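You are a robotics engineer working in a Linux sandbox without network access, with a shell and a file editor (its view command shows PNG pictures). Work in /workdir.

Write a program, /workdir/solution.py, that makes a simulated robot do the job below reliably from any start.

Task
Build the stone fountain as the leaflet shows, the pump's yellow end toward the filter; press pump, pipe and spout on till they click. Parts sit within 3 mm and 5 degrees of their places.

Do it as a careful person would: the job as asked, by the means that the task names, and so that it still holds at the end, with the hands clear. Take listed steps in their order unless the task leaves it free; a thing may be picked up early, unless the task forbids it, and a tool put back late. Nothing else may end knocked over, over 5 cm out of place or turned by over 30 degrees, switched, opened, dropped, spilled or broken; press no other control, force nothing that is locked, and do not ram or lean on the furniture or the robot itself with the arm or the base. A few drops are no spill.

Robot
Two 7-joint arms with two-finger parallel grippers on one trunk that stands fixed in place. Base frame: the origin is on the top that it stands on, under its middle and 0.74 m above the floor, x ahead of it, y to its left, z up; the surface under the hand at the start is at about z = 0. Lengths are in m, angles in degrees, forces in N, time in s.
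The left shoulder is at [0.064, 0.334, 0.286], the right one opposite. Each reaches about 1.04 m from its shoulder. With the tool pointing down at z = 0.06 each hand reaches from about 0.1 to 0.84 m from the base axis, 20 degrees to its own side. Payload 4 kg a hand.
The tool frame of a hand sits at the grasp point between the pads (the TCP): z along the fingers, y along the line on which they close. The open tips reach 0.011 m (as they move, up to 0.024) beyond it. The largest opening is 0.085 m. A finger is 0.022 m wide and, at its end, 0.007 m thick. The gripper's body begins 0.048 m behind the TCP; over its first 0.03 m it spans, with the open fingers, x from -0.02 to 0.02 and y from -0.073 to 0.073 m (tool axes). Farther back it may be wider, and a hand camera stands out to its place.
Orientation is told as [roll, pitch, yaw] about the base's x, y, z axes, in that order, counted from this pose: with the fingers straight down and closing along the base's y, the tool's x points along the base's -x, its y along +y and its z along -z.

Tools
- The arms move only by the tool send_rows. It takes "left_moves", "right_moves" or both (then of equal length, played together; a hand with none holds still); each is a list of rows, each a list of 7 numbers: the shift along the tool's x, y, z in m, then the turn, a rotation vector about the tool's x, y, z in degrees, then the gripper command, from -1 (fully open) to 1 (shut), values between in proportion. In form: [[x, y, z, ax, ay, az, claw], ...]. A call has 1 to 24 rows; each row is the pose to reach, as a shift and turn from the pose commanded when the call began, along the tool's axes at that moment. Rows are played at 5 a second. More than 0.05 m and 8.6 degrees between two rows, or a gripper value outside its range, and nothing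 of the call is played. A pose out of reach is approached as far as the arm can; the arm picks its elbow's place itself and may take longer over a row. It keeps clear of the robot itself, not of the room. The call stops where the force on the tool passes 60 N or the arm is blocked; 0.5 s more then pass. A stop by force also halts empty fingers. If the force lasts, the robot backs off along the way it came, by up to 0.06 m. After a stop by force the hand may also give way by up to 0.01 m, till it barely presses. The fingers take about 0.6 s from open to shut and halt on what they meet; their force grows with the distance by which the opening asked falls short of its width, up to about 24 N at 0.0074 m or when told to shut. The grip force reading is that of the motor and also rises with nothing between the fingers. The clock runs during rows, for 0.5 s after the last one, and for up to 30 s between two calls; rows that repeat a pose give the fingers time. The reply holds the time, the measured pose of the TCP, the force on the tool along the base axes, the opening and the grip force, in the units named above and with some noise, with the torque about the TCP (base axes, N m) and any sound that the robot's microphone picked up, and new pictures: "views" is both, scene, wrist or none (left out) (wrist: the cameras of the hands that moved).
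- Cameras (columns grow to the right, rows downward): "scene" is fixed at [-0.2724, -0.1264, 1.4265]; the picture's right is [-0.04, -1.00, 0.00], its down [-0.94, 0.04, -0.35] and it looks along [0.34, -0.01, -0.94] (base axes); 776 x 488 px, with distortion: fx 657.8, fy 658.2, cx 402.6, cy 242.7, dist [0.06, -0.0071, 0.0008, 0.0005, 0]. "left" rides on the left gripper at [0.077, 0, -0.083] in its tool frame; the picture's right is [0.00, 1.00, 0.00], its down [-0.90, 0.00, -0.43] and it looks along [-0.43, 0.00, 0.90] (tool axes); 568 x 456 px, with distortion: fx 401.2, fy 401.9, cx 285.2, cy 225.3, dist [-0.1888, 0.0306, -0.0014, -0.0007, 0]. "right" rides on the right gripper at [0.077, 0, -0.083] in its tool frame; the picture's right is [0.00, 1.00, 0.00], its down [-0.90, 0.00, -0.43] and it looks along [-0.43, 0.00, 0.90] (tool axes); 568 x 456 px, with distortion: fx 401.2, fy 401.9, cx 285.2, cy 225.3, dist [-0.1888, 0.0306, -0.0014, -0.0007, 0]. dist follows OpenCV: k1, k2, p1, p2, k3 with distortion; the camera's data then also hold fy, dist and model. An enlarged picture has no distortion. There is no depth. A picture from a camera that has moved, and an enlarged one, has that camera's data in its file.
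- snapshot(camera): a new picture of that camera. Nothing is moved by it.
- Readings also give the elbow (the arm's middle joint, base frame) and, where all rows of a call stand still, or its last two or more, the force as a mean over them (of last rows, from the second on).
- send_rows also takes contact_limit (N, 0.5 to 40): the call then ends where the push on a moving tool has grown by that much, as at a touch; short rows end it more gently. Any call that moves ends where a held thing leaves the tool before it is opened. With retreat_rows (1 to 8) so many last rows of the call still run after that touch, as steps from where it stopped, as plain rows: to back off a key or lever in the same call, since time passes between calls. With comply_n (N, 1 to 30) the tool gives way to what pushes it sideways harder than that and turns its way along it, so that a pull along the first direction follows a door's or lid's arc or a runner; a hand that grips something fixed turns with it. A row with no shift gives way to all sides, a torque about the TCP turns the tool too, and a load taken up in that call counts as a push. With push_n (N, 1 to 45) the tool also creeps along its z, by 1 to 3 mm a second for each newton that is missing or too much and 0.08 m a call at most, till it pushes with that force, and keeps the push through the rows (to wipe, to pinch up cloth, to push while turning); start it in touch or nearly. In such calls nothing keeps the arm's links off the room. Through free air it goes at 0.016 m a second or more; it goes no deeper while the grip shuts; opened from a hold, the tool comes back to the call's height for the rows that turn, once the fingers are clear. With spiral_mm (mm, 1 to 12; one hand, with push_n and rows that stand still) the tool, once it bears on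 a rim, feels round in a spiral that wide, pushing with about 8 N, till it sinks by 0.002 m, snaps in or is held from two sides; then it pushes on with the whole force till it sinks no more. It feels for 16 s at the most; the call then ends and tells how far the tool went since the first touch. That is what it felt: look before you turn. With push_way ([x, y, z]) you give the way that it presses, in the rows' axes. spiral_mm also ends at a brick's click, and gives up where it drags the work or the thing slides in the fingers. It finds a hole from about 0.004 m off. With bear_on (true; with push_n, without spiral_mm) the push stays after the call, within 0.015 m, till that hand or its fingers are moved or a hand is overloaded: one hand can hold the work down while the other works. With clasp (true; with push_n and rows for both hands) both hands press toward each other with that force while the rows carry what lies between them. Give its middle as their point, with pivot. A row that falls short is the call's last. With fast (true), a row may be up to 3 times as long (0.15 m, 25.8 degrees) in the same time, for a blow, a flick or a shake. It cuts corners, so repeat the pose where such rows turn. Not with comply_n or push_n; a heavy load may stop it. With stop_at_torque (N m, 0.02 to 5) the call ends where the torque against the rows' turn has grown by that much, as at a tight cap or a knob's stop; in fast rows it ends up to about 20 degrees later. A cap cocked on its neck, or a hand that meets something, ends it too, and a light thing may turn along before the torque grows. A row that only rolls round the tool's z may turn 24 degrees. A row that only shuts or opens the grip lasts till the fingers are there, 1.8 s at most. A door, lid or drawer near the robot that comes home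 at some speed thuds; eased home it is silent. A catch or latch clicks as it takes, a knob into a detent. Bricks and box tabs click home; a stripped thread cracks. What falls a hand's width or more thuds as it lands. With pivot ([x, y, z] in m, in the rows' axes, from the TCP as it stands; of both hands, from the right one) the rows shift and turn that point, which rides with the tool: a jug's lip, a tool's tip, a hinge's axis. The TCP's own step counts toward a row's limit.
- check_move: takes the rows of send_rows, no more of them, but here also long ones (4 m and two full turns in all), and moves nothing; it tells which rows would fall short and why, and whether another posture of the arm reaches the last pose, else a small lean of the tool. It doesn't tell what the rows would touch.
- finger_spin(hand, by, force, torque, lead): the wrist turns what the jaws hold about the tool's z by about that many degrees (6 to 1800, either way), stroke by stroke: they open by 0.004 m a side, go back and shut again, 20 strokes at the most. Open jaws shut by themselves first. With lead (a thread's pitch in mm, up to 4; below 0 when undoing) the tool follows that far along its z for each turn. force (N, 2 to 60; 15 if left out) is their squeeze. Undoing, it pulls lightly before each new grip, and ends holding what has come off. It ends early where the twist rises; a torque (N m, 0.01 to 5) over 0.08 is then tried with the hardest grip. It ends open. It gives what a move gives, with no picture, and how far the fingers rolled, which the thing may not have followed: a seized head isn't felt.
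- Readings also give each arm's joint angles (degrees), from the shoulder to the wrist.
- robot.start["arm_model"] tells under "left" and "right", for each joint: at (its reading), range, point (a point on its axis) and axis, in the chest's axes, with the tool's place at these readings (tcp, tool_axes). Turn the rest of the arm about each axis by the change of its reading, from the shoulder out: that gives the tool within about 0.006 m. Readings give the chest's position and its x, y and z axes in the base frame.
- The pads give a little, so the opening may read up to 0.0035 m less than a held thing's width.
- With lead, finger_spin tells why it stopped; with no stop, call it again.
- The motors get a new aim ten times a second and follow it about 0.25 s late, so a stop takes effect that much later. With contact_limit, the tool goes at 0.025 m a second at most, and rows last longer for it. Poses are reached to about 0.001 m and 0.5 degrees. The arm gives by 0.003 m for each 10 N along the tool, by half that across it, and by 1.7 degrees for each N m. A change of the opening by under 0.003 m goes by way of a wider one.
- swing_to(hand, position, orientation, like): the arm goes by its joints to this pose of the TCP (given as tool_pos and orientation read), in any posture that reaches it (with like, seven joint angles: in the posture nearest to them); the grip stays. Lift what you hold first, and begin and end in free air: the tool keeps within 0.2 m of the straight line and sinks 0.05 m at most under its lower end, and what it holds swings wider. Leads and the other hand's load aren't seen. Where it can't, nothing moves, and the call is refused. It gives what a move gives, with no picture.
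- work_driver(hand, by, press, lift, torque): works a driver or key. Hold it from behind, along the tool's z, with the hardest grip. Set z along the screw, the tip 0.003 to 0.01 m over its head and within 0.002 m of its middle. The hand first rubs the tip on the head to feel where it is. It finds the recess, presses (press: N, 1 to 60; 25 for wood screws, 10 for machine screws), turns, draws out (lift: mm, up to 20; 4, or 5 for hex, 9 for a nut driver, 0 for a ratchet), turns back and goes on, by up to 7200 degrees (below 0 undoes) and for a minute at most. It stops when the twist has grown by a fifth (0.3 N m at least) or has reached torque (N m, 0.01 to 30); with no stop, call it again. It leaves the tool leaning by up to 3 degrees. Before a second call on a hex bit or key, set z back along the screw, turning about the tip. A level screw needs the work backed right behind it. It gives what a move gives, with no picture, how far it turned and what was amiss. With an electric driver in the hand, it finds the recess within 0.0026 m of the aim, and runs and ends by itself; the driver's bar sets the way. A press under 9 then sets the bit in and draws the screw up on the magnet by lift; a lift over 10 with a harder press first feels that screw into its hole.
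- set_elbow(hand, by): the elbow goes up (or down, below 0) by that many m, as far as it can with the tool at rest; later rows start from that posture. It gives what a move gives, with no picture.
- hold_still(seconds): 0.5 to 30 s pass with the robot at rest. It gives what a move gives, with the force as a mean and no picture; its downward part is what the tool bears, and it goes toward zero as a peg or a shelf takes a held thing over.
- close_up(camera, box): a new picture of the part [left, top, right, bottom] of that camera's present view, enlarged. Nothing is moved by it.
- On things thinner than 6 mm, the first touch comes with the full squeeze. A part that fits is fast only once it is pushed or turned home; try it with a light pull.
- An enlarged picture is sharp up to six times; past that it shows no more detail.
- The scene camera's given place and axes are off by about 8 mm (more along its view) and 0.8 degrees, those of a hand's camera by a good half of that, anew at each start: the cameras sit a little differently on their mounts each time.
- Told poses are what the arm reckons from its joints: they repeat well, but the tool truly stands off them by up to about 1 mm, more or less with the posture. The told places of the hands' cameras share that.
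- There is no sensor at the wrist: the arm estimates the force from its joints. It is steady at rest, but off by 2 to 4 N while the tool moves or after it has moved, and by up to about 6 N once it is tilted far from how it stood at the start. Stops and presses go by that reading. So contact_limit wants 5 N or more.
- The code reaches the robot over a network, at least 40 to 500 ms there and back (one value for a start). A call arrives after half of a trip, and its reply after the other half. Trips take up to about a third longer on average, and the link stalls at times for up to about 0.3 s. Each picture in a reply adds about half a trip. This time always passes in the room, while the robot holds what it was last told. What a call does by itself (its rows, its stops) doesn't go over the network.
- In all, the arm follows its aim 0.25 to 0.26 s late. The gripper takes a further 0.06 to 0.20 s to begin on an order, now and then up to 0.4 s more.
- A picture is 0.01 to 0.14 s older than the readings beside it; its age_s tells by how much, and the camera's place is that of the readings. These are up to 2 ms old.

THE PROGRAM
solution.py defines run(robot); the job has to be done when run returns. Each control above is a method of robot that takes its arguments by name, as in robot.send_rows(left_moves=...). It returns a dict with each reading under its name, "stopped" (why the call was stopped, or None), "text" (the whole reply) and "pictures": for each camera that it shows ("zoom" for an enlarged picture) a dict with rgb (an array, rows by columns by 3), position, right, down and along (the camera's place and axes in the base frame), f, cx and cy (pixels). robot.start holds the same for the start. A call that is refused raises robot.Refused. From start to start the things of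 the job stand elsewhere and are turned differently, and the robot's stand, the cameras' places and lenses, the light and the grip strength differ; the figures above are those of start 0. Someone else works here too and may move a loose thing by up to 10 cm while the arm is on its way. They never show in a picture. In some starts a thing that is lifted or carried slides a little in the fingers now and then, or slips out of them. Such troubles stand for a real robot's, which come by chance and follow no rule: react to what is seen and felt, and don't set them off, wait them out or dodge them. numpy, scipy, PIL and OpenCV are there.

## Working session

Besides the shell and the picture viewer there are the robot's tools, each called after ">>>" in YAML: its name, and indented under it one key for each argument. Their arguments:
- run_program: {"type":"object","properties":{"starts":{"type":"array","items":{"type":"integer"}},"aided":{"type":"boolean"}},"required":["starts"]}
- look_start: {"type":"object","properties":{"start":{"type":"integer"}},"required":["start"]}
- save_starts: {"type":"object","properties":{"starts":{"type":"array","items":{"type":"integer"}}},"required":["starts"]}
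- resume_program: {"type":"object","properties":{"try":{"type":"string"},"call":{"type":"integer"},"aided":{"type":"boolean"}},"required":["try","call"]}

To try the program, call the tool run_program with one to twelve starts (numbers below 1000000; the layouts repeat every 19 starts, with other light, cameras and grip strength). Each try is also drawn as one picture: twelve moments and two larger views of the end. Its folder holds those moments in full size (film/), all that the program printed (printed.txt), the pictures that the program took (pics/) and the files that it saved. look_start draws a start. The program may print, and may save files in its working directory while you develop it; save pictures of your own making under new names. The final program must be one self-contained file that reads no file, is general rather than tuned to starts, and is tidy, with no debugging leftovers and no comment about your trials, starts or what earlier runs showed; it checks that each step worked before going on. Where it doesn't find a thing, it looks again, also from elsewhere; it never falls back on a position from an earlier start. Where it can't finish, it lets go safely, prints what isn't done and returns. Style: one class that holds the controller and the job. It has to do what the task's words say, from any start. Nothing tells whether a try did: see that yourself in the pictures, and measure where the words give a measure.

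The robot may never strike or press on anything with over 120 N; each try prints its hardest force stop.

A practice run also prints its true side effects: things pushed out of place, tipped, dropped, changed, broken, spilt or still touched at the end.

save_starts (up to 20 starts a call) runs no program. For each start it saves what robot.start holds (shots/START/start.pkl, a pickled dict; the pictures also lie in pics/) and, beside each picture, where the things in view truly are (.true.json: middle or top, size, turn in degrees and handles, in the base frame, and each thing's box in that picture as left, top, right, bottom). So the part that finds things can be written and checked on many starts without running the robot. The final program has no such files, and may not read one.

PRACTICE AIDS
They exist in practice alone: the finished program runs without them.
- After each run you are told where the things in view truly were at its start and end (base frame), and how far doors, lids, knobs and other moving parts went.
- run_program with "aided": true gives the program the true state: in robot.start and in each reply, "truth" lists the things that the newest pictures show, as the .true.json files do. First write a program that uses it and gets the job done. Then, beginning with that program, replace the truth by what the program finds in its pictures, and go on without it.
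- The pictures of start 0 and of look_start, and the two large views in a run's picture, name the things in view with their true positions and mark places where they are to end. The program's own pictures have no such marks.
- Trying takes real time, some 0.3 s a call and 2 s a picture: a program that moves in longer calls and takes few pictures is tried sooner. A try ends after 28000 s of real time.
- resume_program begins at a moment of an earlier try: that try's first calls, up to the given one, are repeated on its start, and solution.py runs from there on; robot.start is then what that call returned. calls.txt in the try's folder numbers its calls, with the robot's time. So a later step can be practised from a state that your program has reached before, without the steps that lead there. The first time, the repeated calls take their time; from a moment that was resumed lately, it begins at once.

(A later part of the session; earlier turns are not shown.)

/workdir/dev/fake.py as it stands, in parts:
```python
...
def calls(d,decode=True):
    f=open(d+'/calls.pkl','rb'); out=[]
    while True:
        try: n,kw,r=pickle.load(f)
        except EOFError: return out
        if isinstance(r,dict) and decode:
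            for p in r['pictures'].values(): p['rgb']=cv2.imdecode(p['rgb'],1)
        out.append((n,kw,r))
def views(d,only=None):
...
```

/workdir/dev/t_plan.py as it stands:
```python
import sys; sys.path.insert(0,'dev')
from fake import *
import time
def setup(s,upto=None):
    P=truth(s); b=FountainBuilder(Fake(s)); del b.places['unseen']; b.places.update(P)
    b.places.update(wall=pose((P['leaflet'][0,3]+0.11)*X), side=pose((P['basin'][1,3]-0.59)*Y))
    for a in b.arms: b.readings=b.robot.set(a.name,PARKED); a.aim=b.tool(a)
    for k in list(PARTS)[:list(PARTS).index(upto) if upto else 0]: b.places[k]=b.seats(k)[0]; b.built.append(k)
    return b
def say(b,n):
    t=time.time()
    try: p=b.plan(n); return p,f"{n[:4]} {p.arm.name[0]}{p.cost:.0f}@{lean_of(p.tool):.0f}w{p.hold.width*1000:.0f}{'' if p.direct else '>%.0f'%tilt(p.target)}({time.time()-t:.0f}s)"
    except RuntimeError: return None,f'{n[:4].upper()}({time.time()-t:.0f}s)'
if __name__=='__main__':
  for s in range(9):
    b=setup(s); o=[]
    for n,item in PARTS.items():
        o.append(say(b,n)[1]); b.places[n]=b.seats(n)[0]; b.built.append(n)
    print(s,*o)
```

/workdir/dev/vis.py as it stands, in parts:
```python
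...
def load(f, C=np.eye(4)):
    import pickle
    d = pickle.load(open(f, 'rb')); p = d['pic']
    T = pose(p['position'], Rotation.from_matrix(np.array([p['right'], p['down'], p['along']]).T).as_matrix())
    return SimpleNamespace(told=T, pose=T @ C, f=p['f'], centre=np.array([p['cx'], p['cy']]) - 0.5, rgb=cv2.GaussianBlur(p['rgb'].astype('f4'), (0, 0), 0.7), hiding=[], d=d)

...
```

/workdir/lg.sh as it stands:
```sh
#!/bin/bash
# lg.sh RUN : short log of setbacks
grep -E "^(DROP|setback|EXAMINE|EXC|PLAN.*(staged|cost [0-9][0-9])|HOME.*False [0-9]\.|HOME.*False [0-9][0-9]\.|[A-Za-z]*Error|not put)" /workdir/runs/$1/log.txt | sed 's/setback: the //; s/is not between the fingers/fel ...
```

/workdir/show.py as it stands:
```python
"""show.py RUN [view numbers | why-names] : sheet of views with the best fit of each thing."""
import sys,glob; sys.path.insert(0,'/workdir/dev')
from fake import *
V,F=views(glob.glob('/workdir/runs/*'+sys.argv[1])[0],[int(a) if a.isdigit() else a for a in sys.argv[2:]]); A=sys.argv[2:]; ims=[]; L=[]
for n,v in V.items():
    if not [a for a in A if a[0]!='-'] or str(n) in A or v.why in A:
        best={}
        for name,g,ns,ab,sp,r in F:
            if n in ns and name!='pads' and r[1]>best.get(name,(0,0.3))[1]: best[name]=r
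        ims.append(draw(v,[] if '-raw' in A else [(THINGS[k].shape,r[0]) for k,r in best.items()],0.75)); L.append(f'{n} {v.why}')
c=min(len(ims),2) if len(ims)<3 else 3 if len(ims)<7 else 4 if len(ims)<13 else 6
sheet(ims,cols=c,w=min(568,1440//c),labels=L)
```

```bash
cd /workdir; ./lg.sh 028_start21 60; grep -n "PLAN spout" runs/028_start21/log.txt | head; awk '/PLAN spout/{c++} c>=1' runs/028_start21/log.txt | head -90 | cut -c1-200
```

```text
HOME red stone False 4.0mm 2.0deg err [-0.07  0.58  1.25] yaw -0.4 tilt 2.0/0 foot 0.094
HOME red stone False 3.8mm 2.1deg err [ 0.09 -0.32  0.82] yaw 0.0 tilt 2.1/0 foot 0.094
green stone fell
EXAMINE 287 green stone [ 0.43 -0.27  0.01] 0.81 err [-0.94  0.97 -0.52] yaw -0.7 tilt 4.0/0 foot 0.0
green stone fell
EXAMINE 308 green stone [ 0.44 -0.2   0.01] 0.86 err [-0.44  0.76 -0.93] yaw -0.0 tilt 176.7/180 foot 0.0
PLAN green stone left cost 17.3 lean -41 staged w47 [69. 46. -0. 96. 77. 31. 58.] 0.5s
EXAMINE 342 green stone [0.3  0.31 0.03] 0.85 err [ 1.44  0.33 -0.13] yaw 0.2 tilt 1.0/0 foot 0.0
PLAN white stone left cost 10.5 lean 36 direct w40 [ 70.  51.   0.  79. -36.  69. 130.] 0.2s
fingers are not round the white stone
PLAN white stone right cost 16.1 lean 57 direct w40 [-20.  66. -56. 136.  19.  48. 117.] 0.1s
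spout has gone from its place
EXAMINE 421 spout [ 0.48 -0.17  0.01] 0.82 err [ 1.1   0.41 -0.81] yaw -3.8 tilt 73.1/72 foot -0.01
PLAN spout right cost 14.1 lean -20 direct w29 [29. 45.  0. 84. 11. 69. 26.] 0.9s
spout fell
EXAMINE 442 spout [ 0.4  -0.09  0.01] 0.77 err [ 1.07  0.16 -0.92] yaw -0.0 tilt 176.4/180 foot 0.0
PLAN spout none: staged slide
EXAMINE 457 spout [ 0.4  -0.09  0.01] 0.78 err [-0.02  0.03 -0.54] yaw -5.0 tilt 175.4/180 foot 0.0
PLAN spout none: staged slide
EXAMINE 472 spout [ 0.4  -0.09  0.01] 0.74 err [0.02 0.15 1.08] yaw 0.3 tilt 176.8/180 foot 0.0
PLAN spout right cost 28.4 lean 36 staged w29 [-19.  42. -39. 121. -28.  24. 114.] 18.2s
fingers are not round the spout
PLAN spout right cost 29.0 lean 36 staged w29 [ 37.  39.  40. 122. 106. -65. -24.] 10.4s
fingers are not round the spout
PLAN spout left cost 33.6 lean 29 staged w29 [  67.   65.   27.   46.   -9.   97. -149.] 26.9s
fingers are not round the spout
PLAN spout right cost 37.3 lean 43 staged w29 [  3.  37.   0. 125. 107. -46. -23.] 14.3s
fingers are not round the spout
PLAN spout none: staged slide
EXAMINE 542 spout [ 0.4  -0.09  0.01] 0.76 err [ 0.88 -0.28 -0.11] yaw 7.3 tilt 177.2/180 foot 0.0
PLAN spout right cost 32.0 lean 36 staged w29 [ 35.  41.  39. 116. -68.  68. 154.] 16.1s
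fingers are not round the spout
PLAN spout right cost 37.1 lean 50 staged w29 [-144.  -61. -118.  120.   97. -102.  -10.] 12.9s
fingers are not round the spout
PLAN spout right cost 34.9 lean 43 staged w29 [  4.  41.   0. 114. -56.  53. 149.] 18.8s
fingers are not round the spout
PLAN spout left cost 37.1 lean -34 staged w29 [ 64.  71.  26.  34.  -9. 108.  30.] 10.2s
fingers are not round the spout
PLAN spout right cost 35.2 lean 50 staged w29 [  39.   60.   61.  122.   96. -101.   -9.] 9.4s
fingers are not round the spout
PLAN spout right cost 41.6 lean 43 staged w29 [-21.  46. -36. 119. 143. -30. -52.] 35.8s
fingers are not round the spout
PLAN spout right cost 36.7 lean -27 staged w29 [-13.  40. -41. 117.  -5.  27. -95.] 33.5s
fingers are not round the spout
PLAN spout right cost 43.6 lean 43 staged w29 [-22.  46. -36. 119. -39.  29. 128.] 13.1s
fingers are not round the spout
PLAN spout right cost 38.3 lean 57 staged w29 [ -5.  48.   0. 119. 110. -61. -14.] 12.4s
      6 spout cannot be put there as it is held
spout fell
not put in: spout
425:PLAN spout right cost 1.6 lean 15 direct w29 [ 12.  30.  -0. 112. -25.  35.  88.] 3.4s
437:PLAN spout right cost 14.1 lean -20 direct w29 [29. 45.  0. 84. 11. 69. 26.] 0.9s
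459:PLAN spout none: staged slide
474:PLAN spout none: staged slide
489:PLAN spout right cost 28.4 lean 36 staged w29 [-19.  42. -39. 121. -28.  24. 114.] 18.2s
501:PLAN spout right cost 29.0 lean 36 staged w29 [ 37.  39.  40. 122. 106. -65. -24.] 10.4s
518:PLAN spout left cost 33.6 lean 29 staged w29 [  67.   65.   27.   46.   -9.   97. -149.] 26.9s
536:PLAN spout right cost 37.3 lean 43 staged w29 [  3.  37.   0. 125. 107. -46. -23.] 14.3s
553:PLAN spout none: staged slide
571:PLAN spout right cost 32.0 lean 36 staged w29 [ 35.  41.  39. 116. -68.  68. 154.] 16.1s
PLAN spout right cost 1.6 lean 15 direct w29 [ 12.  30.  -0. 112. -25.  35.  88.] 3.4s
  [411] t674 swing r [ 470.6 -167.4  103.9] F[0.3, 1.7, 1.2] o85.1/0  dq 3 q [ 10  30  -3 112 -23  34  86]  
SURVEY 412 lost ['spout'] new [] moved [] spout [0.32 0.37] 
setback: the spout has gone from its place
  [413] t676 send_ r [ 470.1 -167.2  151.1] F[0.8, 1.4, -1.6] o85.1/0    
SURVEY 414 lost [] new [] moved []
  [415] t679 swing r [ 439.3 -229.9  206. ] F[2.4, 0.1, 1.9] o85.1/0  dq 1 q [ -4  11  -1 121 -35  41  88]  
  [416] t681 send_ r [ 481.8 -186.8  205.6] F[-0.8, 1.1, -0.6] o85.1/0    
  [418] t684 send_ r [ 397.1 -187.   206.1] F[-0.3, -0.4, 1.7] o85.1/0    
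  [420] t687 send_ r [ 481.5 -272.   206.1] F[0.6, 1.0, 0.4] o85.1/0    
EXAMINE 421 spout [ 0.48 -0.17  0.01] 0.82 err [ 1.1   0.41 -0.81] yaw -3.8 tilt 73.1/72 foot -0.01
HOME spout False 270.3mm 73.2deg err [ 1.1   0.41 -0.81] yaw -3.8 tilt 73.1/72 foot -0.01
PLAN spout right cost 14.1 lean -20 direct w29 [29. 45.  0. 84. 11. 69. 26.] 0.9s
  [422] t694 swing r [ 479.9 -158.8   97.2] F[0.6, 1.2, -1.7] o85.1/0  dq 1 q [29 45 -1 84 11 69 25]  
SURVEY 423 lost [] new [] moved [] spout [0.71] err [ 0.19 -0.09 -0.81] yaw -4.1 tilt 73.1/72 foot -0.01
  [424] t698 send_ r [ 479.  -159.2   57.3] F[-0.3, 0.2, -0.4] o43.2/0 {'contact_limit': 10}   
SURVEY 425 lost [] new [] moved [] spout [0.89] err [ 0.41 -0.73 -0.81] yaw -2.5 tilt 73.1/72 foot -0.01
  [426] t700 send_ r [ 478.8 -159.6   27.9] F[0.7, 1.6, -1.3] o43.2/0 {'contact_limit': 10}   
SURVEY 427 lost [] new [] moved [] spout [0.89] err [ 0.21 -0.22 -0.81] yaw -3.9 tilt 73.1/72 foot -0.01
  [428] t702 send_ r [ 479.  -159.7   28. ] F[0.7, 1.5, -0.7] o27.6/8    
  [429] t703 send_ r [ 478.8 -159.6   57.9] F[0.8, 0.7, -0.6] o27.6/8    
LOAD 430 spout [0.94 0.94 0.94] change [-0.55 -0.02  0.39] [ 0.12 -0.63 -0.07] err [ 0.33 -0.06 -0.07] yaw -3.2 tilt 72.4/72 foot 0.019
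  [431] t708 swing r [ 429.9 -127.8  133.3] F[-0.1, 0.6, 0.1] o24.8/0  dq 1 q [ 27  26   0 108  -3  44  60] stopped (right hand): the held thing left the tool; the commanded pose is now the measured o
setback: the spout is not between the fingers
  [432] t709 send_ r [ 429.8 -127.8  133.2] F[0.1, 0.1, 0.1] o38.9/0    
  [433] t710 send_ r [ 429.7 -127.8  150.4] F[1.1, 1.3, -2.6] o38.9/0    
  [434] t712 send_ r [ 429.6 -127.9  150.2] F[0.8, 1.5, -2.6] o85.1/0    
SURVEY 435 lost [] new [] moved []
  [436] t716 swing r [ 389.1 -159.2  206.5] F[0.2, -1.1, -0.1] o85.1/0  dq 2 q [  6  11  -2 122 -34  45  96]  
  [437] t718 send_ r [ 389.3 -119.4  206. ] F[-0.7, -1.2, 0.3] o85.1/0    
  [439] t720 send_ r [ 347.  -201.   206.2] F[0.6, 1.4, 1.1] o85.1/0    
  [441] t723 send_ r [ 431.8 -202.   206.3] F[0.1, -0.6, 1.5] o85.1/0    
EXAMINE 442 spout [ 0.4  -0.09  0.01] 0.77 err [ 1.07  0.16 -0.92] yaw -0.0 tilt 176.4/180 foot 0.0
HOME spout False 175.2mm 176.4deg err [ 1.07  0.16 -0.92] yaw -0.0 tilt 176.4/180 foot 0.0
PLAN spout none: staged slide
  [443] t739 swing r [404.1 -97.  120.9] F[0.9, 0.1, 0.6] o85.1/0  dq 3 q [  7  33  -3 115 -48  48 134]  
  [444] t742 send_ r [404.3 -97.5  78. ] F[-0.8, 0.9, -0.2] o9.7/0 {'contact_limit': 10}  stopped in row 4 (right hand): the force on the tool changed by as much as was asked; the commanded pose now l
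  [445] t745 send_ r [404.4 -97.5  77.8] F[-1.0, -0.4, 6.3] o9.7/0 {'push_n': 6.0, 'push_way': [-0.5764323161697934, -0.005704701236428855, 0.8171249850903659]}   
  [446] t748 send_ r [ 427.6 -140.7   53.5] F[0.2, 0.9, -0.3] o9.7/0 {'push_n': 6.0, 'push_way': [-0.5764323161697934, -0.005704701236428855, 0.8171249850903659]}   
  [447] t750 send_ r [ 427.6 -140.5   53.6] F[1.5, 0.2, -0.7] o23.7/0    
  [448] t752 send_ r [ 428.3 -141.2  150.6] F[1.8, -0.8, -1.2] o23.7/0    
  [449] t754 send_ r [ 428.3 -141.   150.6] F[1.8, -0.7, -1.0] o85.1/0    
SURVEY 450 lost [] new [] moved []
  [451] t756 swing r [ 436.6 -148.4  207. ] F[0.5, 0.3, 0.2] o85.1/0  dq 2 q [ 10  26   2  98 -26  68 124]  
  [452] t758 send_ r [ 476.5 -147.9  205.7] F[1.5, 2.9, -0.1] o85.1/0    
  [454] t761 send_ r [ 394.  -105.4  206.1] F[1.6, 1.6, 0.3] o85.1/0    
  [456] t763 send_ r [ 393.7 -190.3  206.6] F[1.9, 1.3, 0.6] o85.1/0    
EXAMINE 457 spout [ 0.4  -0.09  0.01] 0.78 err [-0.02  0.03 -0.54] yaw -5.0 tilt 175.4/180 foot 0.0
HOME spout False 174.8mm 175.4deg err [-0.02  0.03 -0.54] yaw -5.0 tilt 175.4/180 foot 0.0
PLAN spout none: staged slide
  [458] t781 swing r [402.4 -96.8 121.1] F[0.0, 0.7, 1.0] o85.1/0  dq 4 q [  6  33  -4 115 -47  48 133]  
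  [459] t784 send_ r [403.4 -96.9  78.6] F[1.7, 0.5, 2.0] o10.3/0 {'contact_limit': 10}  stopped in row 4 (right hand): the force on the tool changed by as much as was asked; the commanded pose now l 
  [460] t786 send_ r [403.  -98.   77.7] F[0.6, 0.4, 5.4] o10.3/0 {'push_n': 6.0, 'push_way': [-0.5750052520432787, -0.0014279399093735101, 0.8181484713120599]}   
  [461] t790 send_ r [ 427.4 -140.2   55.1] F[2.4, 0.3, 0.5] o10.3/0 {'push_n': 6.0, 'push_way': [-0.5750052520432787, -0.0014279399093735101, 0.8181484713120599]}   
  [462] t791 send_ r [ 427.4 -140.2   54.9] F[2.4, 0.4, 0.6] o24.4/0    
  [463] t793 send_ r [ 427.3 -140.1  150.3] F[1.1, 0.1, -0.6] o24.4/0    
  [464] t795 send_ r [ 427.4 -140.1  149.9] F[1.4, 0.2, -0.1] o85.1/0    
SURVEY 465 lost [] new [] moved []
  [466] t797 swing r [ 455.7 -131.3  206.5] F[1.9, 1.3, -1.8] o85.1/0  dq 1 q [ 12  34  -1  85 -20  78 134]  
  [467] t799 send_ r [ 495.4 -132.1  205.8] F[-0.5, -0.2, 0.3] o85.1/0    
  [469] t802 send_ r [413.3 -89.7 206. ] F[2.0, 0.3, -0.5] o85.1/0    
  [471] t804 send_ r [ 412.8 -174.   206.5] F[1.2, 1.6, -0.5] o85.1/0    
EXAMINE 472 spout [ 0.4  -0.09  0.01] 0.74 err [0.02 0.15 1.08] yaw 0.3 tilt 176.8/180 foot 0.0
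HOME spout False 173.5mm 176.8deg err [0.02 0.15 1.08] yaw 0.3 tilt 176.8/180 foot 0.0
PLAN spout right cost 28.4 lean 36 staged w29 [-19.  42. -39. 121. -28.  24. 114.] 18.2s
  [473] t829 swing r [398.3 -94.9  96.9] F[1.2, 0.6, -0.1] o85.1/0  dq 2 q [-20  42 -40 121 -26  24 112]  
SURVEY 474 lost [] new [] moved [] spout [0.89] err [ 0.28 -0.26  1.08] yaw -0.6 tilt 176.8/180 foot 0.0
  [475] t831 send_ r [398.4 -95.   77.7] F[2.5, 0.2, 1.9] o42.8/0 {'contact_limit': 10}  stopped in row 3 (right hand): the force on the tool changed by as much as was asked; the commanded pose now l 
SURVEY 476 lost [] new [] moved [] spout [0.86] err [ 0.46 -0.46  1.08] yaw 0.7 tilt 176.8/180 foot 0.0
  [477] t833 send_ r [398.5 -94.9  77.7] F[2.2, -0.1, 0.2] o42.8/0 {'contact_limit': 10}  stopped in row 1 (right hand): the force on the tool changed by as much as was asked; the commanded pose now l
SURVEY 478 lost [] new [] moved [] spout [0.85] err [ 0.59 -0.41  1.08] yaw 0.9 tilt 176.8/180 foot 0.0
setback: the fingers are not round the spout
  [479] t834 send_ r [399.5 -95.4  77.7] F[1.4, 1.2, -1.1] o56.8/0    
  [480] t836 send_ r [398.8 -95.5 150.4] F[1.4, 1.9, -0.2] o56.8/0    
  [481] t838 send_ r [398.9 -95.5 150.3] F[1.7, 2.0, -0.3] o85.1/0    
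HOME spout False 174.0mm 176.8deg err [ 0.59 -0.41  1.08] yaw 0.9 tilt 176.8/180 foot 0.0
PLAN spout right cost 29.0 lean 36 staged w29 [ 37.  39.  40. 122. 106. -65. -24.] 10.4s
  [482] t849 swing r [399.1 -95.4 170.7] F[1.7, 1.0, -1.0] o85.1/0  dq 0 q [-22  31 -42 117 -26  36 106]  
  [483] t852 swing r [ 418.5 -107.   178.8] F[0.2, -1.8, 1.7] o85.1/0  dq 1 q [-34  32 -57 123 -15  22  80]  
  [484] t856 swing r [ 572.3 -134.7  198.8] F[1.5, -0.8, 1.4] o85.1/0  dq 3 q [-14  27 -31 121  53 -10  13]  
  [485] t860 swing r [422.9 -96.3 183.7] F[0.9, 0.8, -0.1] o85.1/0  dq 1 q [  7  21  -2 120 125 -43 -60]  
  [486] t864 swing r [398.6 -94.9 186.6] F[1.8, 2.0, 1.2] o85.1/0  dq 4 q [ 40  26  43 118 120 -67 -41]  
  [487] t865 swing r [399.3 -95.9  96. ] F[0.3, 1.3, 1.9] o85.1/0  dq 4 q [ 34  38  36 122 107 -62 -25]  
SURVEY 488 lost [] new [] moved [] spout [0.86] err [ 0.16 -0.34  1.08] yaw -0.7 tilt 176.8/180 foot 0.0
  [489] t868 send_ r [399.9 -95.6  77.2] F[0.5, -0.5, 2.5] o42.8/0 {'contact_limit': 10}  stopped in row 2 (right hand): the force on the tool changed by as much as was asked; the commanded pose now l
SURVEY 490 lost [] new [] moved [] spout [0.88] err [ 0.14 -0.1   1.08] yaw 0.7 tilt 176.8/180 foot 0.0
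  [491] t869 send_ r [399.9 -95.5  77.2] F[-0.6, -0.3, 1.3] o42.8/1 {'contact_limit': 10}  stopped in row 1 (right hand): the force on the tool changed by as much as was asked; the commanded pose now 
SURVEY 492 lost [] new [] moved [] spout [0.87] err [ 0.2  -0.12  1.08] yaw 1.8 tilt 176.8/180 foot 0.0
setback: the fingers are not round the spout
  [493] t871 send_ r [399.9 -95.4  77.3] F[-0.1, 0.7, -1.2] o56.8/0    
```

```bash
cd /workdir && python3 show.py 028_start21 472 474 476 490; python3 - <<'E'
import pickle,numpy as np
np.set_printoptions(precision=1,suppress=True)
V,F=pickle.load(open('/workdir/runs/028_start21/views.pkl','rb'))
last=None
for n,v in V.items():
    h={k:P for k,P in v['hiding'] if isinstance(k,str)}
    if 'basin' in h:
        b=h['basin'][:3,3]*1000
        if last is None or abs(b-last).max()>.2: print(n,b, h.get('pipe',np.zeros((4,4)))[:3,3]*1000)
        last=b
E
grep -n "SIGHT" runs/028_start21/log.txt | cut -c1-150; awk '/PLAN white/{c++} c==1' runs/028_start21/log.txt | head -20 | cut -c1-200
```

```text
16 [377.   28.4   0. ] [365.5 195.1  12. ]
45 [374.9  30.    0.7] [366.9 194.1  12. ]
76 [375.1  30.3   2.6] [366.9 194.1  12. ]
89 [375.1  30.4   1.8] [366.9 194.1  12. ]
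119 [374.7  30.8   2.6] [375.   31.1  75.3]
135 [375.4  29.9  -0.9] [375.4  29.9  44.1]
206 [375.5  30.   -2.3] [375.5  30.   42.7]
232 [375.8  30.1  -2.5] [375.8  30.1  42.5]
258 [375.4  29.8  -0.8] [375.4  29.8  44.2]
360 [375.5  30.2  -0.7] [375.5  30.2  44.3]
399 [375.5  29.8  -0.8] [375.5  29.8  44.2]
46:SIGHT 43 basin 0.76 change [-2.12  1.59  0.69] err [-0.11 -0.02  0.69] yaw 0.5 tilt 0.0/0 foot 0.0
78:SIGHT 74 basin 0.68 change [0.21 0.28 1.88] err [0.1  0.25 2.57] yaw 0.6 tilt 0.0/0 foot 0.0
90:SIGHT 87 basin 0.75 change [-0.03  0.19 -0.82] err [0.07 0.44 1.75] yaw 0.2 tilt 0.0/0 foot 0.0
121:SIGHT 117 pump 0.71 change [-0.4   0.31  0.83] err [-0.33  0.75  2.08] yaw -0.3 tilt 0.0/0 foot 0.014
138:SIGHT 133 pipe 0.70 change [ 0.75 -0.88 -3.52] err [ 0.42 -0.13 -1.44] yaw -1.3 tilt 0.0/0 foot 0.045
181:SIGHT 175 pipe 0.70 change [ 0.14 -0.02 -0.13] err [ 0.56 -0.15 -1.56] yaw -1.3 tilt 0.0/0 foot 0.045
211:SIGHT 204 pipe 0.64 change [-0.06  0.17 -1.24] err [ 0.5   0.02 -2.8 ] yaw -1.3 tilt 0.0/0 foot 0.045
237:SIGHT 230 pipe 0.68 change [ 0.31  0.13 -0.16] err [ 0.81  0.15 -2.96] yaw -1.3 tilt 0.0/0 foot 0.045
263:SIGHT 256 pipe 0.74 change [-0.44 -0.38  1.63] err [ 0.37 -0.23 -1.34] yaw -1.3 tilt 0.0/0 foot 0.045
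367:SIGHT 358 pipe 0.76 change [0.11 0.39 0.12] err [ 0.47  0.15 -1.22] yaw -1.3 tilt 0.0/0 foot 0.045
410:SIGHT 397 pipe 0.71 change [-0.   -0.4  -0.07] err [ 0.47 -0.24 -1.28] yaw -1.3 tilt 0.0/0 foot 0.045
PLAN white stone left cost 10.5 lean 36 direct w40 [ 70.  51.   0.  79. -36.  69. 130.] 0.2s
  [370] t602 swing l [  70.3 -202.    95.5] F[-1.6, -2.6, 1.0] o84.9/0  dq 4 q [ 68  52  -4  78 -33  68 128]  
SURVEY 371 lost [] new [] moved [] white stone [0.87 0.67] err [-0.87  0.18  0.  ] yaw 0.3 tilt 0.0/0 foot 0.0
  [372] t604 send_ l [  69.2 -203.9   61.8] F[-3.1, -2.1, 0.2] o54.1/0 {'contact_limit': 10}   
SURVEY 373 lost [] new [] moved [] white stone [0.86] err [-0.44 -0.1   0.  ] yaw 0.3 tilt 0.0/0 foot 0.0
  [374] t607 send_ l [  70.3 -204.4   32.1] F[-1.1, -2.4, 1.2] o54.1/0 {'contact_limit': 10}   
SURVEY 375 lost [] new [] moved [] white stone [0.82] err [-0.32  0.16  0.  ] yaw 0.3 tilt 0.0/0 foot 0.0
setback: the fingers are not round the white stone
  [376] t609 send_ l [  70.  -204.3   32.3] F[-0.7, -3.4, 0.5] o68.1/0    
  [377] t610 send_ l [  70.3 -204.8   67.6] F[-1.5, -1.9, 0.2] o68.1/0    
  [378] t612 send_ l [  70.3 -204.9   67.5] F[-1.0, -2.2, -0.1] o84.9/0    
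HOME white stone False 412.3mm 70.6deg err [-0.32  0.16  0.  ] yaw 0.3 tilt 0.0/0 foot 0.0
```

View /workdir/pics/a.png

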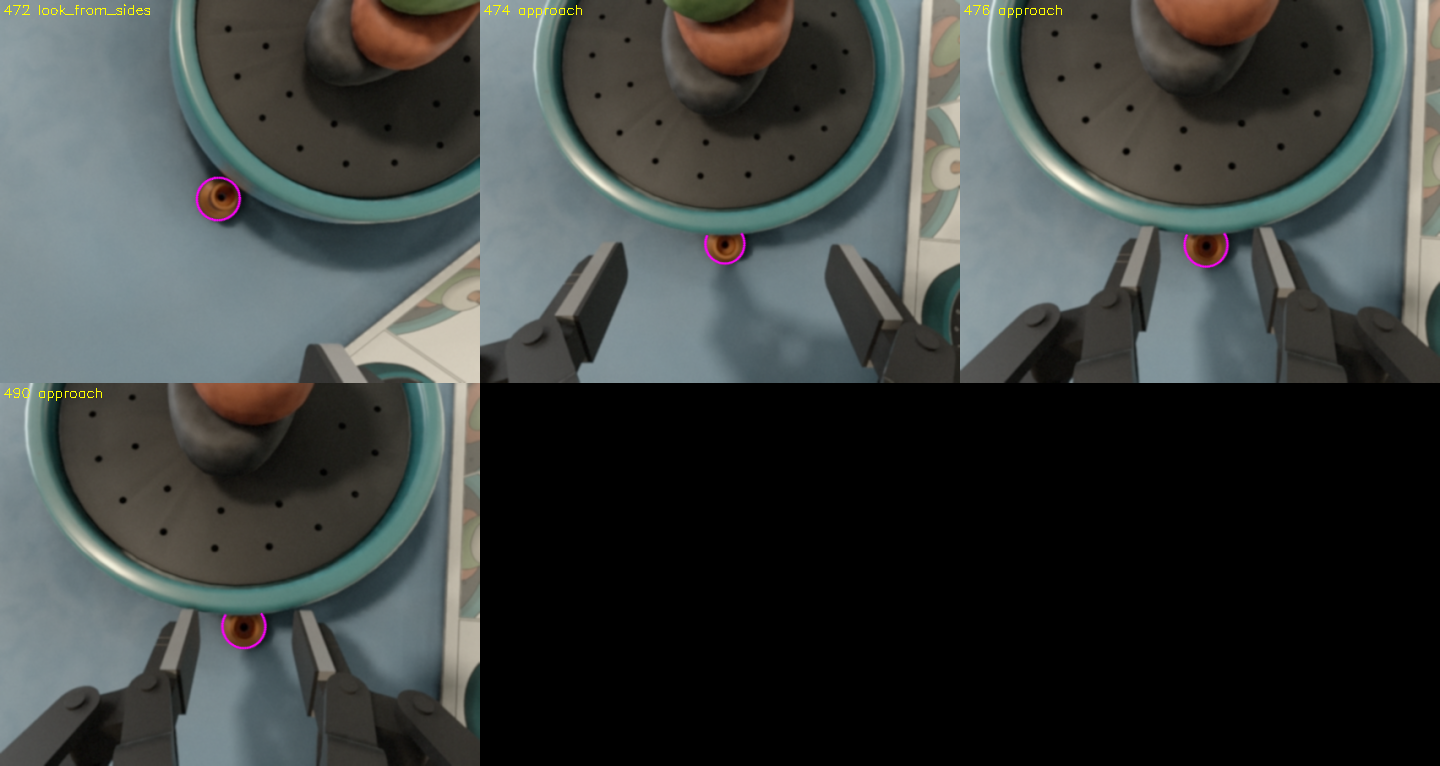

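```bash
cd /workdir && python3 - <<'E'
import pickle,numpy as np,glob
np.set_printoptions(precision=1,suppress=True)
D=[]
for d in sorted(glob.glob('/workdir/runs/028_*')):
    f=open(d+'/calls.pkl','rb'); k=-1
    while True:
        try: n,kw,r=pickle.load(f)
        except EOFError: break
        k+=1
        if n=='swing_to' and isinstance(r,dict):
            e=(np.array(r[kw['hand']+'_tool_pos'])-kw['position'])*1000
            if not r['stopped']: D.append(np.linalg.norm(e))
            if np.linalg.norm(e)>1.5 and not r['stopped']: print(d[-10:],k,e,r['text'][:100].replace('\n',' | '))
        if '21' in d and k in (370,372,374): print(k,kw if n=='swing_to' else np.array(kw['left_moves'])[-1]*1000, r['text'][:300].replace('\n',' | '))
print(len(D),np.percentile(D,[50,90,99]))
E
```

```text
370 {'hand': 'left', 'position': [0.07101976326220893, -0.20154101712153472, 0.0957434488140545], 'orientation': [-1.2370171079549574e-11, 35.99999999999509, -1.082156746482115], 'like': [70.03010469493934, 51.3367657956288, 0.013700691200123185, 78.85804717573465, -36.03746616058906, 68.85851823651615, 130.16584115282726]} time: 601.7 | left_tool_pos: [0.0703, -0.202, 0.0955] | left_orientation: [0.4, 36.1, -0.8] | left_contact_force: [-1.6, -2.6, 1.0] | left_ft_torque: [0.3, -0.24, -0.31] | left_opening: 0.0849 | left_finger_force: 0.1 | left_joint angles: [68.0, 51.7, -3.9, 78.4, -33.1, 67.9, 127.8] | left_elbow: [0.1879, 0.026, 0.
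372 [  -22.3    -3.2    33.3 -3884.6     0.   5346.7  -263.5] time: 604.2 | left_tool_pos: [0.0692, -0.2039, 0.0618] | left_orientation: [0.2, 35.7, -6.6] | left_contact_force: [-3.1, -2.1, 0.2] | left_ft_torque: [0.13, -0.24, -0.21] | left_opening: 0.0541 | left_finger_force: 0.1 | left_joint angles: [68.7, 56.5, -4.8, 74.8, -30.3, 68.5, 131.0] | left_elbow: [0.193, 0.0061, 
374 [ -18.    -0.2   24.   -23.5    0.    32.4 -263.5] time: 606.7 | left_tool_pos: [0.0703, -0.2044, 0.0321] | left_orientation: [0.3, 35.7, -6.5] | left_contact_force: [-1.1, -2.4, 1.2] | left_ft_torque: [0.17, -0.17, -0.28] | left_opening: 0.0541 | left_finger_force: 0.1 | left_joint angles: [68.8, 59.4, -4.3, 74.6, -31.0, 66.3, 132.9] | left_elbow: [0.1959, -0.005,
368 [0.5 0.8 1.1]
```

```bash
cd /workdir && python3 - <<'E'
import pickle,numpy as np,glob
from scipy.spatial.transform import Rotation as R
np.set_printoptions(precision=1,suppress=True)
for d in sorted(glob.glob('/workdir/runs/02[1-8]_*')):
    f=open(d+'/calls.pkl','rb'); k=-1; prev=None
    while True:
        try: n,kw,r=pickle.load(f)
        except Exception: break
        k+=1
        if '028_start21' in d and k in (372,): print(k,np.array(kw['left_moves'])*1000, r['text'])
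        if n=='send_rows' and isinstance(r,dict) and not r['stopped'] and 'push_n' not in kw and not prev.get('stopped'):
            h='left' if 'left_moves' in kw else 'right'
            A=R.from_euler('xyz',prev[h+'_orientation'],degrees=True).as_matrix()@np.diag([-1,1,-1])
            e=(np.array(r[h+'_tool_pos'])-prev[h+'_tool_pos']-A@kw[h+'_moves'][-1][:3])*1000
            if np.linalg.norm(e)>2.5: print(d[-12:],k,e,np.array(kw[h+'_moves'][-1])*[1000,1000,1000,1,1,1,1],len(kw[h+'_moves']),[a for a in kw if 'moves' not in a])
        if isinstance(r,dict) and 'left_tool_pos' in r: prev=r
E
```

```text
s/021_start0 39 [-0.  -0.8  2.7] [-3.9 -0.  12.2 -0.   0.  -0.   0.3] 2 ['contact_limit']
s/021_start0 308 [-0.2 -0.2  4.6] [-21.   -0.8  49.8  -0.   -0.   -0.    0.1] 5 ['contact_limit']
s/021_start0 310 [-0.2  0.6 -4.2] [ 15.3   0.7 -37.   -0.   -0.   -0.   -0.4] 4 []
s/021_start0 335 [ 0.1 -0.1  2.9] [-16.2  -0.3  30.3  -0.   -0.   -0.    0.3] 4 ['contact_limit']
s/021_start0 337 [ 0.5 -0.2 -2.6] [ 18.8   0.5 -35.3  -0.   -0.   -0.   -0.3] 5 []
s/021_start0 361 [ 0.2 -0.3  4. ] [-4.2  0.2 14.6 -0.   0.   0.   0.5] 3 ['contact_limit']
s/021_start0 363 [-0.9  0.5 -3.3] [ 10.3  -0.2 -38.7  -0.    0.    0.   -0. ] 4 []
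s/021_start2 46 [0.6 0.4 2.7] [-4.5 -0.1 12.1 -0.  -0.   0.   0.3] 2 ['contact_limit']
s/021_start2 228 [ 0.4 -0.   4.1] [-20.8   0.1  49.4  -0.   -0.   -0.    0.1] 5 ['contact_limit']
s/021_start2 230 [-0.7  0.1 -3.2] [ 15.3  -0.  -37.   -0.   -0.   -0.   -0.4] 4 []
s/021_start2 237 [ 0.3  0.1 13. ] [-20.   -0.8  34.7  -3.3   0.    5.9  -0.3] 4 ['contact_limit']
s/021_start2 251 [-0.   0.3 -3.8] [ 2.1  0.  -3.9  0.  -0.  -0.  -1. ] 2 []
s/021_start2 253 [-0.  -0.  -4.3] [ 2.1  0.  -3.7  0.  -0.  -0.  -1. ] 2 []
s/021_start2 255 [ 0.  -0.  -4.3] [ 2.1  0.  -3.7  0.  -0.  -0.  -1. ] 2 []
s/021_start2 257 [ 0.  -0.  -4.3] [ 2.1  0.  -3.7  0.  -0.  -0.  -1. ] 2 []
s/021_start2 259 [ 0.  -0.  -4.3] [ 2.1  0.  -3.7  0.  -0.  -0.  -1. ] 2 []
s/021_start2 261 [ 0.  -0.  -4.3] [ 2.1  0.  -3.7  0.  -0.  -0.  -1. ] 2 []
s/021_start2 263 [ 0.  -0.  -4.3] [ 2.1  0.  -3.7  0.  -0.  -0.  -1. ] 2 []
s/021_start2 265 [ 0.  -0.  -4.3] [ 2.1  0.  -3.7  0.  -0.  -0.  -1. ] 2 []
s/021_start2 267 [ 0.  -0.  -4.3] [ 2.1  0.  -3.7  0.  -0.  -0.  -1. ] 2 []
s/021_start4 74 [-0.1 -0.3 -2.5] [ 0.   0.   0.  -0.   0.   0.  -0.2] 2 []
s/021_start5 144 [-0.5 -0.1  2.9] [-68.4   0.3  95.   -0.   -0.    0.    0.4] 9 ['contact_limit']
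s/021_start5 177 [-0.1 -1.9  2.4] [-59.7  -0.3  78.    0.   -0.   -0.   -0.2] 8 ['contact_limit']
s/021_start5 179 [ 0.2  1.9 -2. ] [ 24.4   0.  -31.7   0.   -0.   -0.   -0.7] 5 []
s/021_start6 40 [-0.6  0.1 -2.5] [  5.8  -0.  -39.6   0.    0.   -0.   -0.2] 5 []
s/021_start6 181 [ 0.7  0.2 -3.5] [ 18.9   0.1 -35.3  -0.    0.    0.   -0.6] 4 []
s/021_start6 213 [ 1.2 -0.5  2.2] [-0.   0.  -0.   0.   0.  -0.   0.1] 2 []
s/021_start6 214 [-1.3  0.2 -2.3] [-19.7  -1.5 -22.6   0.    0.   -0.    0.1] 4 []
s/021_start6 250 [-0.  -0.  -8.9] [ 8.3 -0.1 -2.6 -0.   0.   0.  -1. ] 2 []
s/021_start6 265 [0.3 0.8 4.4] [-28.3   0.    9.9  -0.4   0.    0.1  -0.4] 3 ['contact_limit']
s/021_start6 268 [-1.5 -1.4 -4. ] [ 72.6  -1.4 -25.    0.   -0.    0.   -0.8] 7 []
s/021_start6 274 [0.6 0.6 4.3] [-28.3   0.3   9.9  -0.4   0.    0.1  -0.4] 3 ['contact_limit']
s/021_start6 277 [-1.7 -1.7 -4. ] [ 72.7  -1.4 -25.    0.   -0.    0.   -0.8] 7 []
s/021_start6 286 [0.4 0.9 4.9] [-28.2   0.3  10.2  -0.5   0.    0.2  -0.4] 3 ['contact_limit']
s/021_start6 289 [-1.2 -0.9 -3.7] [ 72.7  -1.4 -25.   -0.    0.    0.   -0.8] 7 []
s/021_start6 295 [0.4 0.5 4.4] [-28.3   0.2  10.   -0.3   0.    0.1  -0.4] 3 ['contact_limit']
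s/021_start6 298 [-1.6 -1.7 -4. ] [ 72.7  -1.4 -25.    0.   -0.    0.   -0.8] 7 []
s/021_start6 304 [0.4 0.5 4.5] [-28.3   0.1   9.9  -0.5   0.    0.2  -0.4] 3 ['contact_limit']
s/021_start6 307 [-1.  -1.2 -3.6] [ 72.7  -1.4 -25.   -0.   -0.    0.   -0.8] 7 []
s/021_start6 350 [-0.3  1.4 -2.9] [-19.6  -2.9 -22.5  -0.    0.   -0.    0.1] 3 []Traceback (most recent call last):
  File "<stdin>", line 5, in <module>
FileNotFoundError: [Errno 2] No such file or directory: '/workdir/runs/022_start6/calls.pkl'
```

```bash
cd /workdir && python3 - <<'E'
import pickle,numpy as np,glob
for d,ks in (('028_start21',(372,)),('021_start2',(237,))):
    f=open('runs/'+d+'/calls.pkl','rb'); k=-1
    while k<max(ks):
        n,kw,r=pickle.load(f); k+=1
        if k in ks: print(k,[a for a in r if not a.startswith(('left','right'))], r['text'][-200:], r['left_joint angles'], r['right_joint angles'])
E
```

```text
372 ['stopped', 'text', 'time', 'chest position', 'chest axes', 'truth', 'pictures'] ht_elbow: [-0.1009, -0.256, 0.667]
left joints allow a turn about the tool's z of: [100.0, -40.0]
chest position: [-0.0002, 0.0, 0.2859]
chest axes: [[1.0, 0.0, 0.0], [0.0, 1.0, 0.0], [0.0, 0.0, 1.0]] [68.7, 56.5, -4.8, 74.8, -30.3, 68.5, 131.0] [-26.4, -25.0, 0.5, 99.9, -14.3, 84.0, 48.8]
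237 ['stopped', 'text', 'time', 'chest position', 'chest axes', 'truth', 'pictures'] ht_elbow: [-0.103, -0.258, 0.667]
left joints allow a turn about the tool's z of: [110.0, -40.0]
chest position: [-0.0, -0.0001, 0.2858]
chest axes: [[1.0, 0.0, 0.0], [0.0, 1.0, 0.0], [0.0, 0.0, 1.0]] [71.3, 52.0, -4.5, 79.0, -26.8, 62.5, 125.5] [-25.5, -25.1, 1.2, 100.1, -14.2, 83.5, 49.1]
```

```bash
cd /workdir && tail -42 runs/028_start21/log.txt | cut -c1-170; cat dev/t_fall.py
```

```text
HOME spout False 173.9mm 177.2deg err [ 0.13  0.98 -0.11] yaw 0.2 tilt 177.2/180 foot 0.0
PLAN spout right cost 43.6 lean 43 staged w29 [-22.  46. -36. 119. -39.  29. 128.] 13.1s
  [635] t1377 swing r [401.4 -96.9  94.6] F[2.4, 0.6, 0.1] o85.1/0  dq 1 q [-22  46 -38 120 -38  29 127]  
SURVEY 636 lost [] new [] moved [] spout [0.78] err [ 0.71 -0.28 -0.11] yaw 0.1 tilt 177.2/180 foot 0.0
  [637] t1379 send_ r [401.6 -97.   73.8] F[0.1, -0.6, 1.6] o43.7/0 {'contact_limit': 10}  stopped in row 3 (right hand): the force on the tool changed by as much as was 
SURVEY 638 lost [] new [] moved [] spout [0.71] err [ 0.75 -0.19 -0.11] yaw -0.1 tilt 177.2/180 foot 0.0
  [639] t1381 send_ r [400.8 -97.   73.6] F[-0.2, 2.7, 0.2] o43.7/0 {'contact_limit': 10}  stopped in row 1 (right hand): the force on the tool changed by as much as was 
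SURVEY 640 lost [] new [] moved [] spout [0.69] err [ 0.24  0.01 -0.11] yaw -0.7 tilt 177.2/180 foot 0.0
setback: the fingers are not round the spout
  [641] t1383 send_ r [400.9 -97.   73.7] F[-0.1, 2.6, -0.2] o57.5/0    
  [642] t1385 send_ r [401.4 -97.2 149.6] F[1.4, 1.4, 0.7] o57.5/0    
  [643] t1386 send_ r [401.3 -97.2 149.5] F[1.4, 1.4, 0.8] o85.1/0    
HOME spout False 174.5mm 177.2deg err [ 0.24  0.01 -0.11] yaw -0.7 tilt 177.2/180 foot 0.0
PLAN spout right cost 38.3 lean 57 staged w29 [ -5.  48.   0. 119. 110. -61. -14.] 12.4s
  [644] t1403 swing r [421.8 -37.5 370.8] F[1.1, 1.8, -1.7] o85.1/0  dq 0 q [-16  18 -38  93 -34  68  92]  
  [645] t1405 swing r [405.3 -56.7 368. ] F[0.9, 2.3, -0.6] o85.1/0  dq 1 q [-53  13 -72 110 -40  50  86]  
  [646] t1413 swing r [ 472.4 -334.4  161.5] F[0.3, 2.2, 1.1] o85.1/0  dq 1 q [-47  20 -48 136  97   7  -5]  
  [647] t1418 swing r [ 349.4 -116.5  309. ] F[1.1, 1.0, 0.4] o85.1/0  dq 1 q [ -4  14   4 120 124 -79 -45]  
  [648] t1421 swing r [ 401.7 -102.    91.6] F[1.9, 2.8, -0.5] o85.1/0  dq 1 q [ -4  48   0 120 110 -61 -14]  
SURVEY 649 lost [] new [] moved [] spout [0.86] err [ 0.56 -0.02 -0.11] yaw -1.2 tilt 177.2/180 foot 0.0
  [650] t1424 send_ r [ 401.9 -102.8   51.9] F[0.0, -0.9, 1.1] o42.8/0 {'contact_limit': 10}   
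SURVEY 651 lost [] new [] moved [] spout [0.85] err [ 0.45 -0.27 -0.11] yaw -1.1 tilt 177.2/180 foot 0.0
  [652] t1426 send_ r [ 402.2 -102.8   22.1] F[-0.6, 1.4, -0.5] o42.8/0 {'contact_limit': 10}   
SURVEY 653 lost [] new [] moved [] spout [0.79] err [ 0.54 -1.04 -0.11] yaw -4.2 tilt 177.2/180 foot 0.0
  [654] t1428 send_ r [ 402.1 -102.7   22.4] F[-0.8, 1.8, -0.2] o26.9/4    
  [655] t1429 send_ r [ 402.8 -104.5   51.4] F[2.3, -0.6, -2.2] o26.5/3    
LOAD 656 spout [0.57 0.76 0.57] change [-3.97 -0.61  4.28] [-0.86 15.62  1.06] err [0.44 0.25 0.29] yaw -2.3 tilt 166.9/167 foot 0.022
setback: the spout cannot be put there as it is held
setback: the spout cannot be put there as it is held
setback: the spout cannot be put there as it is held
setback: the spout cannot be put there as it is held
setback: the spout cannot be put there as it is held
setback: the spout cannot be put there as it is held
  [657] t1435 swing r [ 418.4 -222.6  158.7] F[0.4, 0.6, -0.4] o24.8/0  dq 0 q [-30  26 -11 141  91 -44 -10] stopped (right hand): the held thing left the tool; the comma
setback: the spout is not between the fingers
  [658] t1436 swing r [ 418.  -222.5  190.7] F[0.5, 2.3, 1.6] o24.8/0  dq 0 q [-31  20 -11 139  99 -45 -22]  
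  [659] t1442 swing r [ 428.1 -322.7  309.4] F[1.7, 2.0, 1.3] o24.8/0  dq 1 q [ 46 -23  48 133   0  24  35]  
  [660] t1446 swing r [ 375.5 -373.5  429.5] F[1.3, 2.5, -0.5] o24.8/0  dq 2 q [-17 -23  -2 110  -8  60  25]  
  [661] t1449 swing r [ 304.2 -369.8  550.9] F[0.4, 3.2, 0.3] o24.8/0  dq 3 q [-25 -21   1  82 -14  97  45]  
  [662] t1450 swing r [ 304.  -368.3  469.3] F[0.5, -0.8, -0.1] o24.8/0  dq 2 q [-26 -25   1 100 -14  84  49]  
  [663] t1452 send_ r [ 304.  -368.4  469.6] F[0.4, -0.1, 0.3] o85.1/0    
not put in: spout
import sys; sys.path.insert(0,'/workdir/dev')
from t_plan import *
def fallen(b,n,zone,rnd,att=None):
    item=PARTS[n]; B=b.places['basin'][:3,3]
    for _ in range(5000):
        A=turn(Z,rnd.uniform(0,360))@item.attitudes[rnd.integers(n=='pipe',len(item.attitudes)) if att is None else att]; f=pose(axes=A)@pose(-item.middle)
        d=turn(Z,rnd.uniform(0,360))@X
        p,floor={'in':(B+d*rnd.uniform(0.03,0.08),0.056 if 'cover' in b.built else 0.014),'by':(B+d*rnd.uniform(0.11,0.16),0),'table':(B+d*rnd.uniform(0.16,0.4),0)}[zone]
        f=pose(p)@f; f[2,3]+=floor-apply(f,item.hull)[:,2].min(); pts=apply(f,np.vstack([item.points,item.inside]))+0.001*Z
        if p[0]>0.03 and all(norm(pts[:,:2]-a.points[0,:2],axis=1).min()>0.05 for a in b.arms) and all(clearance(THINGS[o].shape,apply(inv(F),pts),0).min()>0 for o,F in b.places.items() if o!=n): return f
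if __name__=='__main__':
  for n in sys.argv[2:]:
    n=next(k for k in PARTS if k.startswith(n))
    for zone in ('in','by','table'):
        o=[]
        for s in range(int(sys.argv[1])):
            b=setup(s%9,n); f=fallen(b,n,zone,np.random.default_rng(s))
            if f is None: continue
            b.places[n]=f; b.fallen.add(n); o.append(f'{tilt(f):.0f}:'+say(b,n)[1][4:].strip())
        print(n,zone,*o,flush=True)
```

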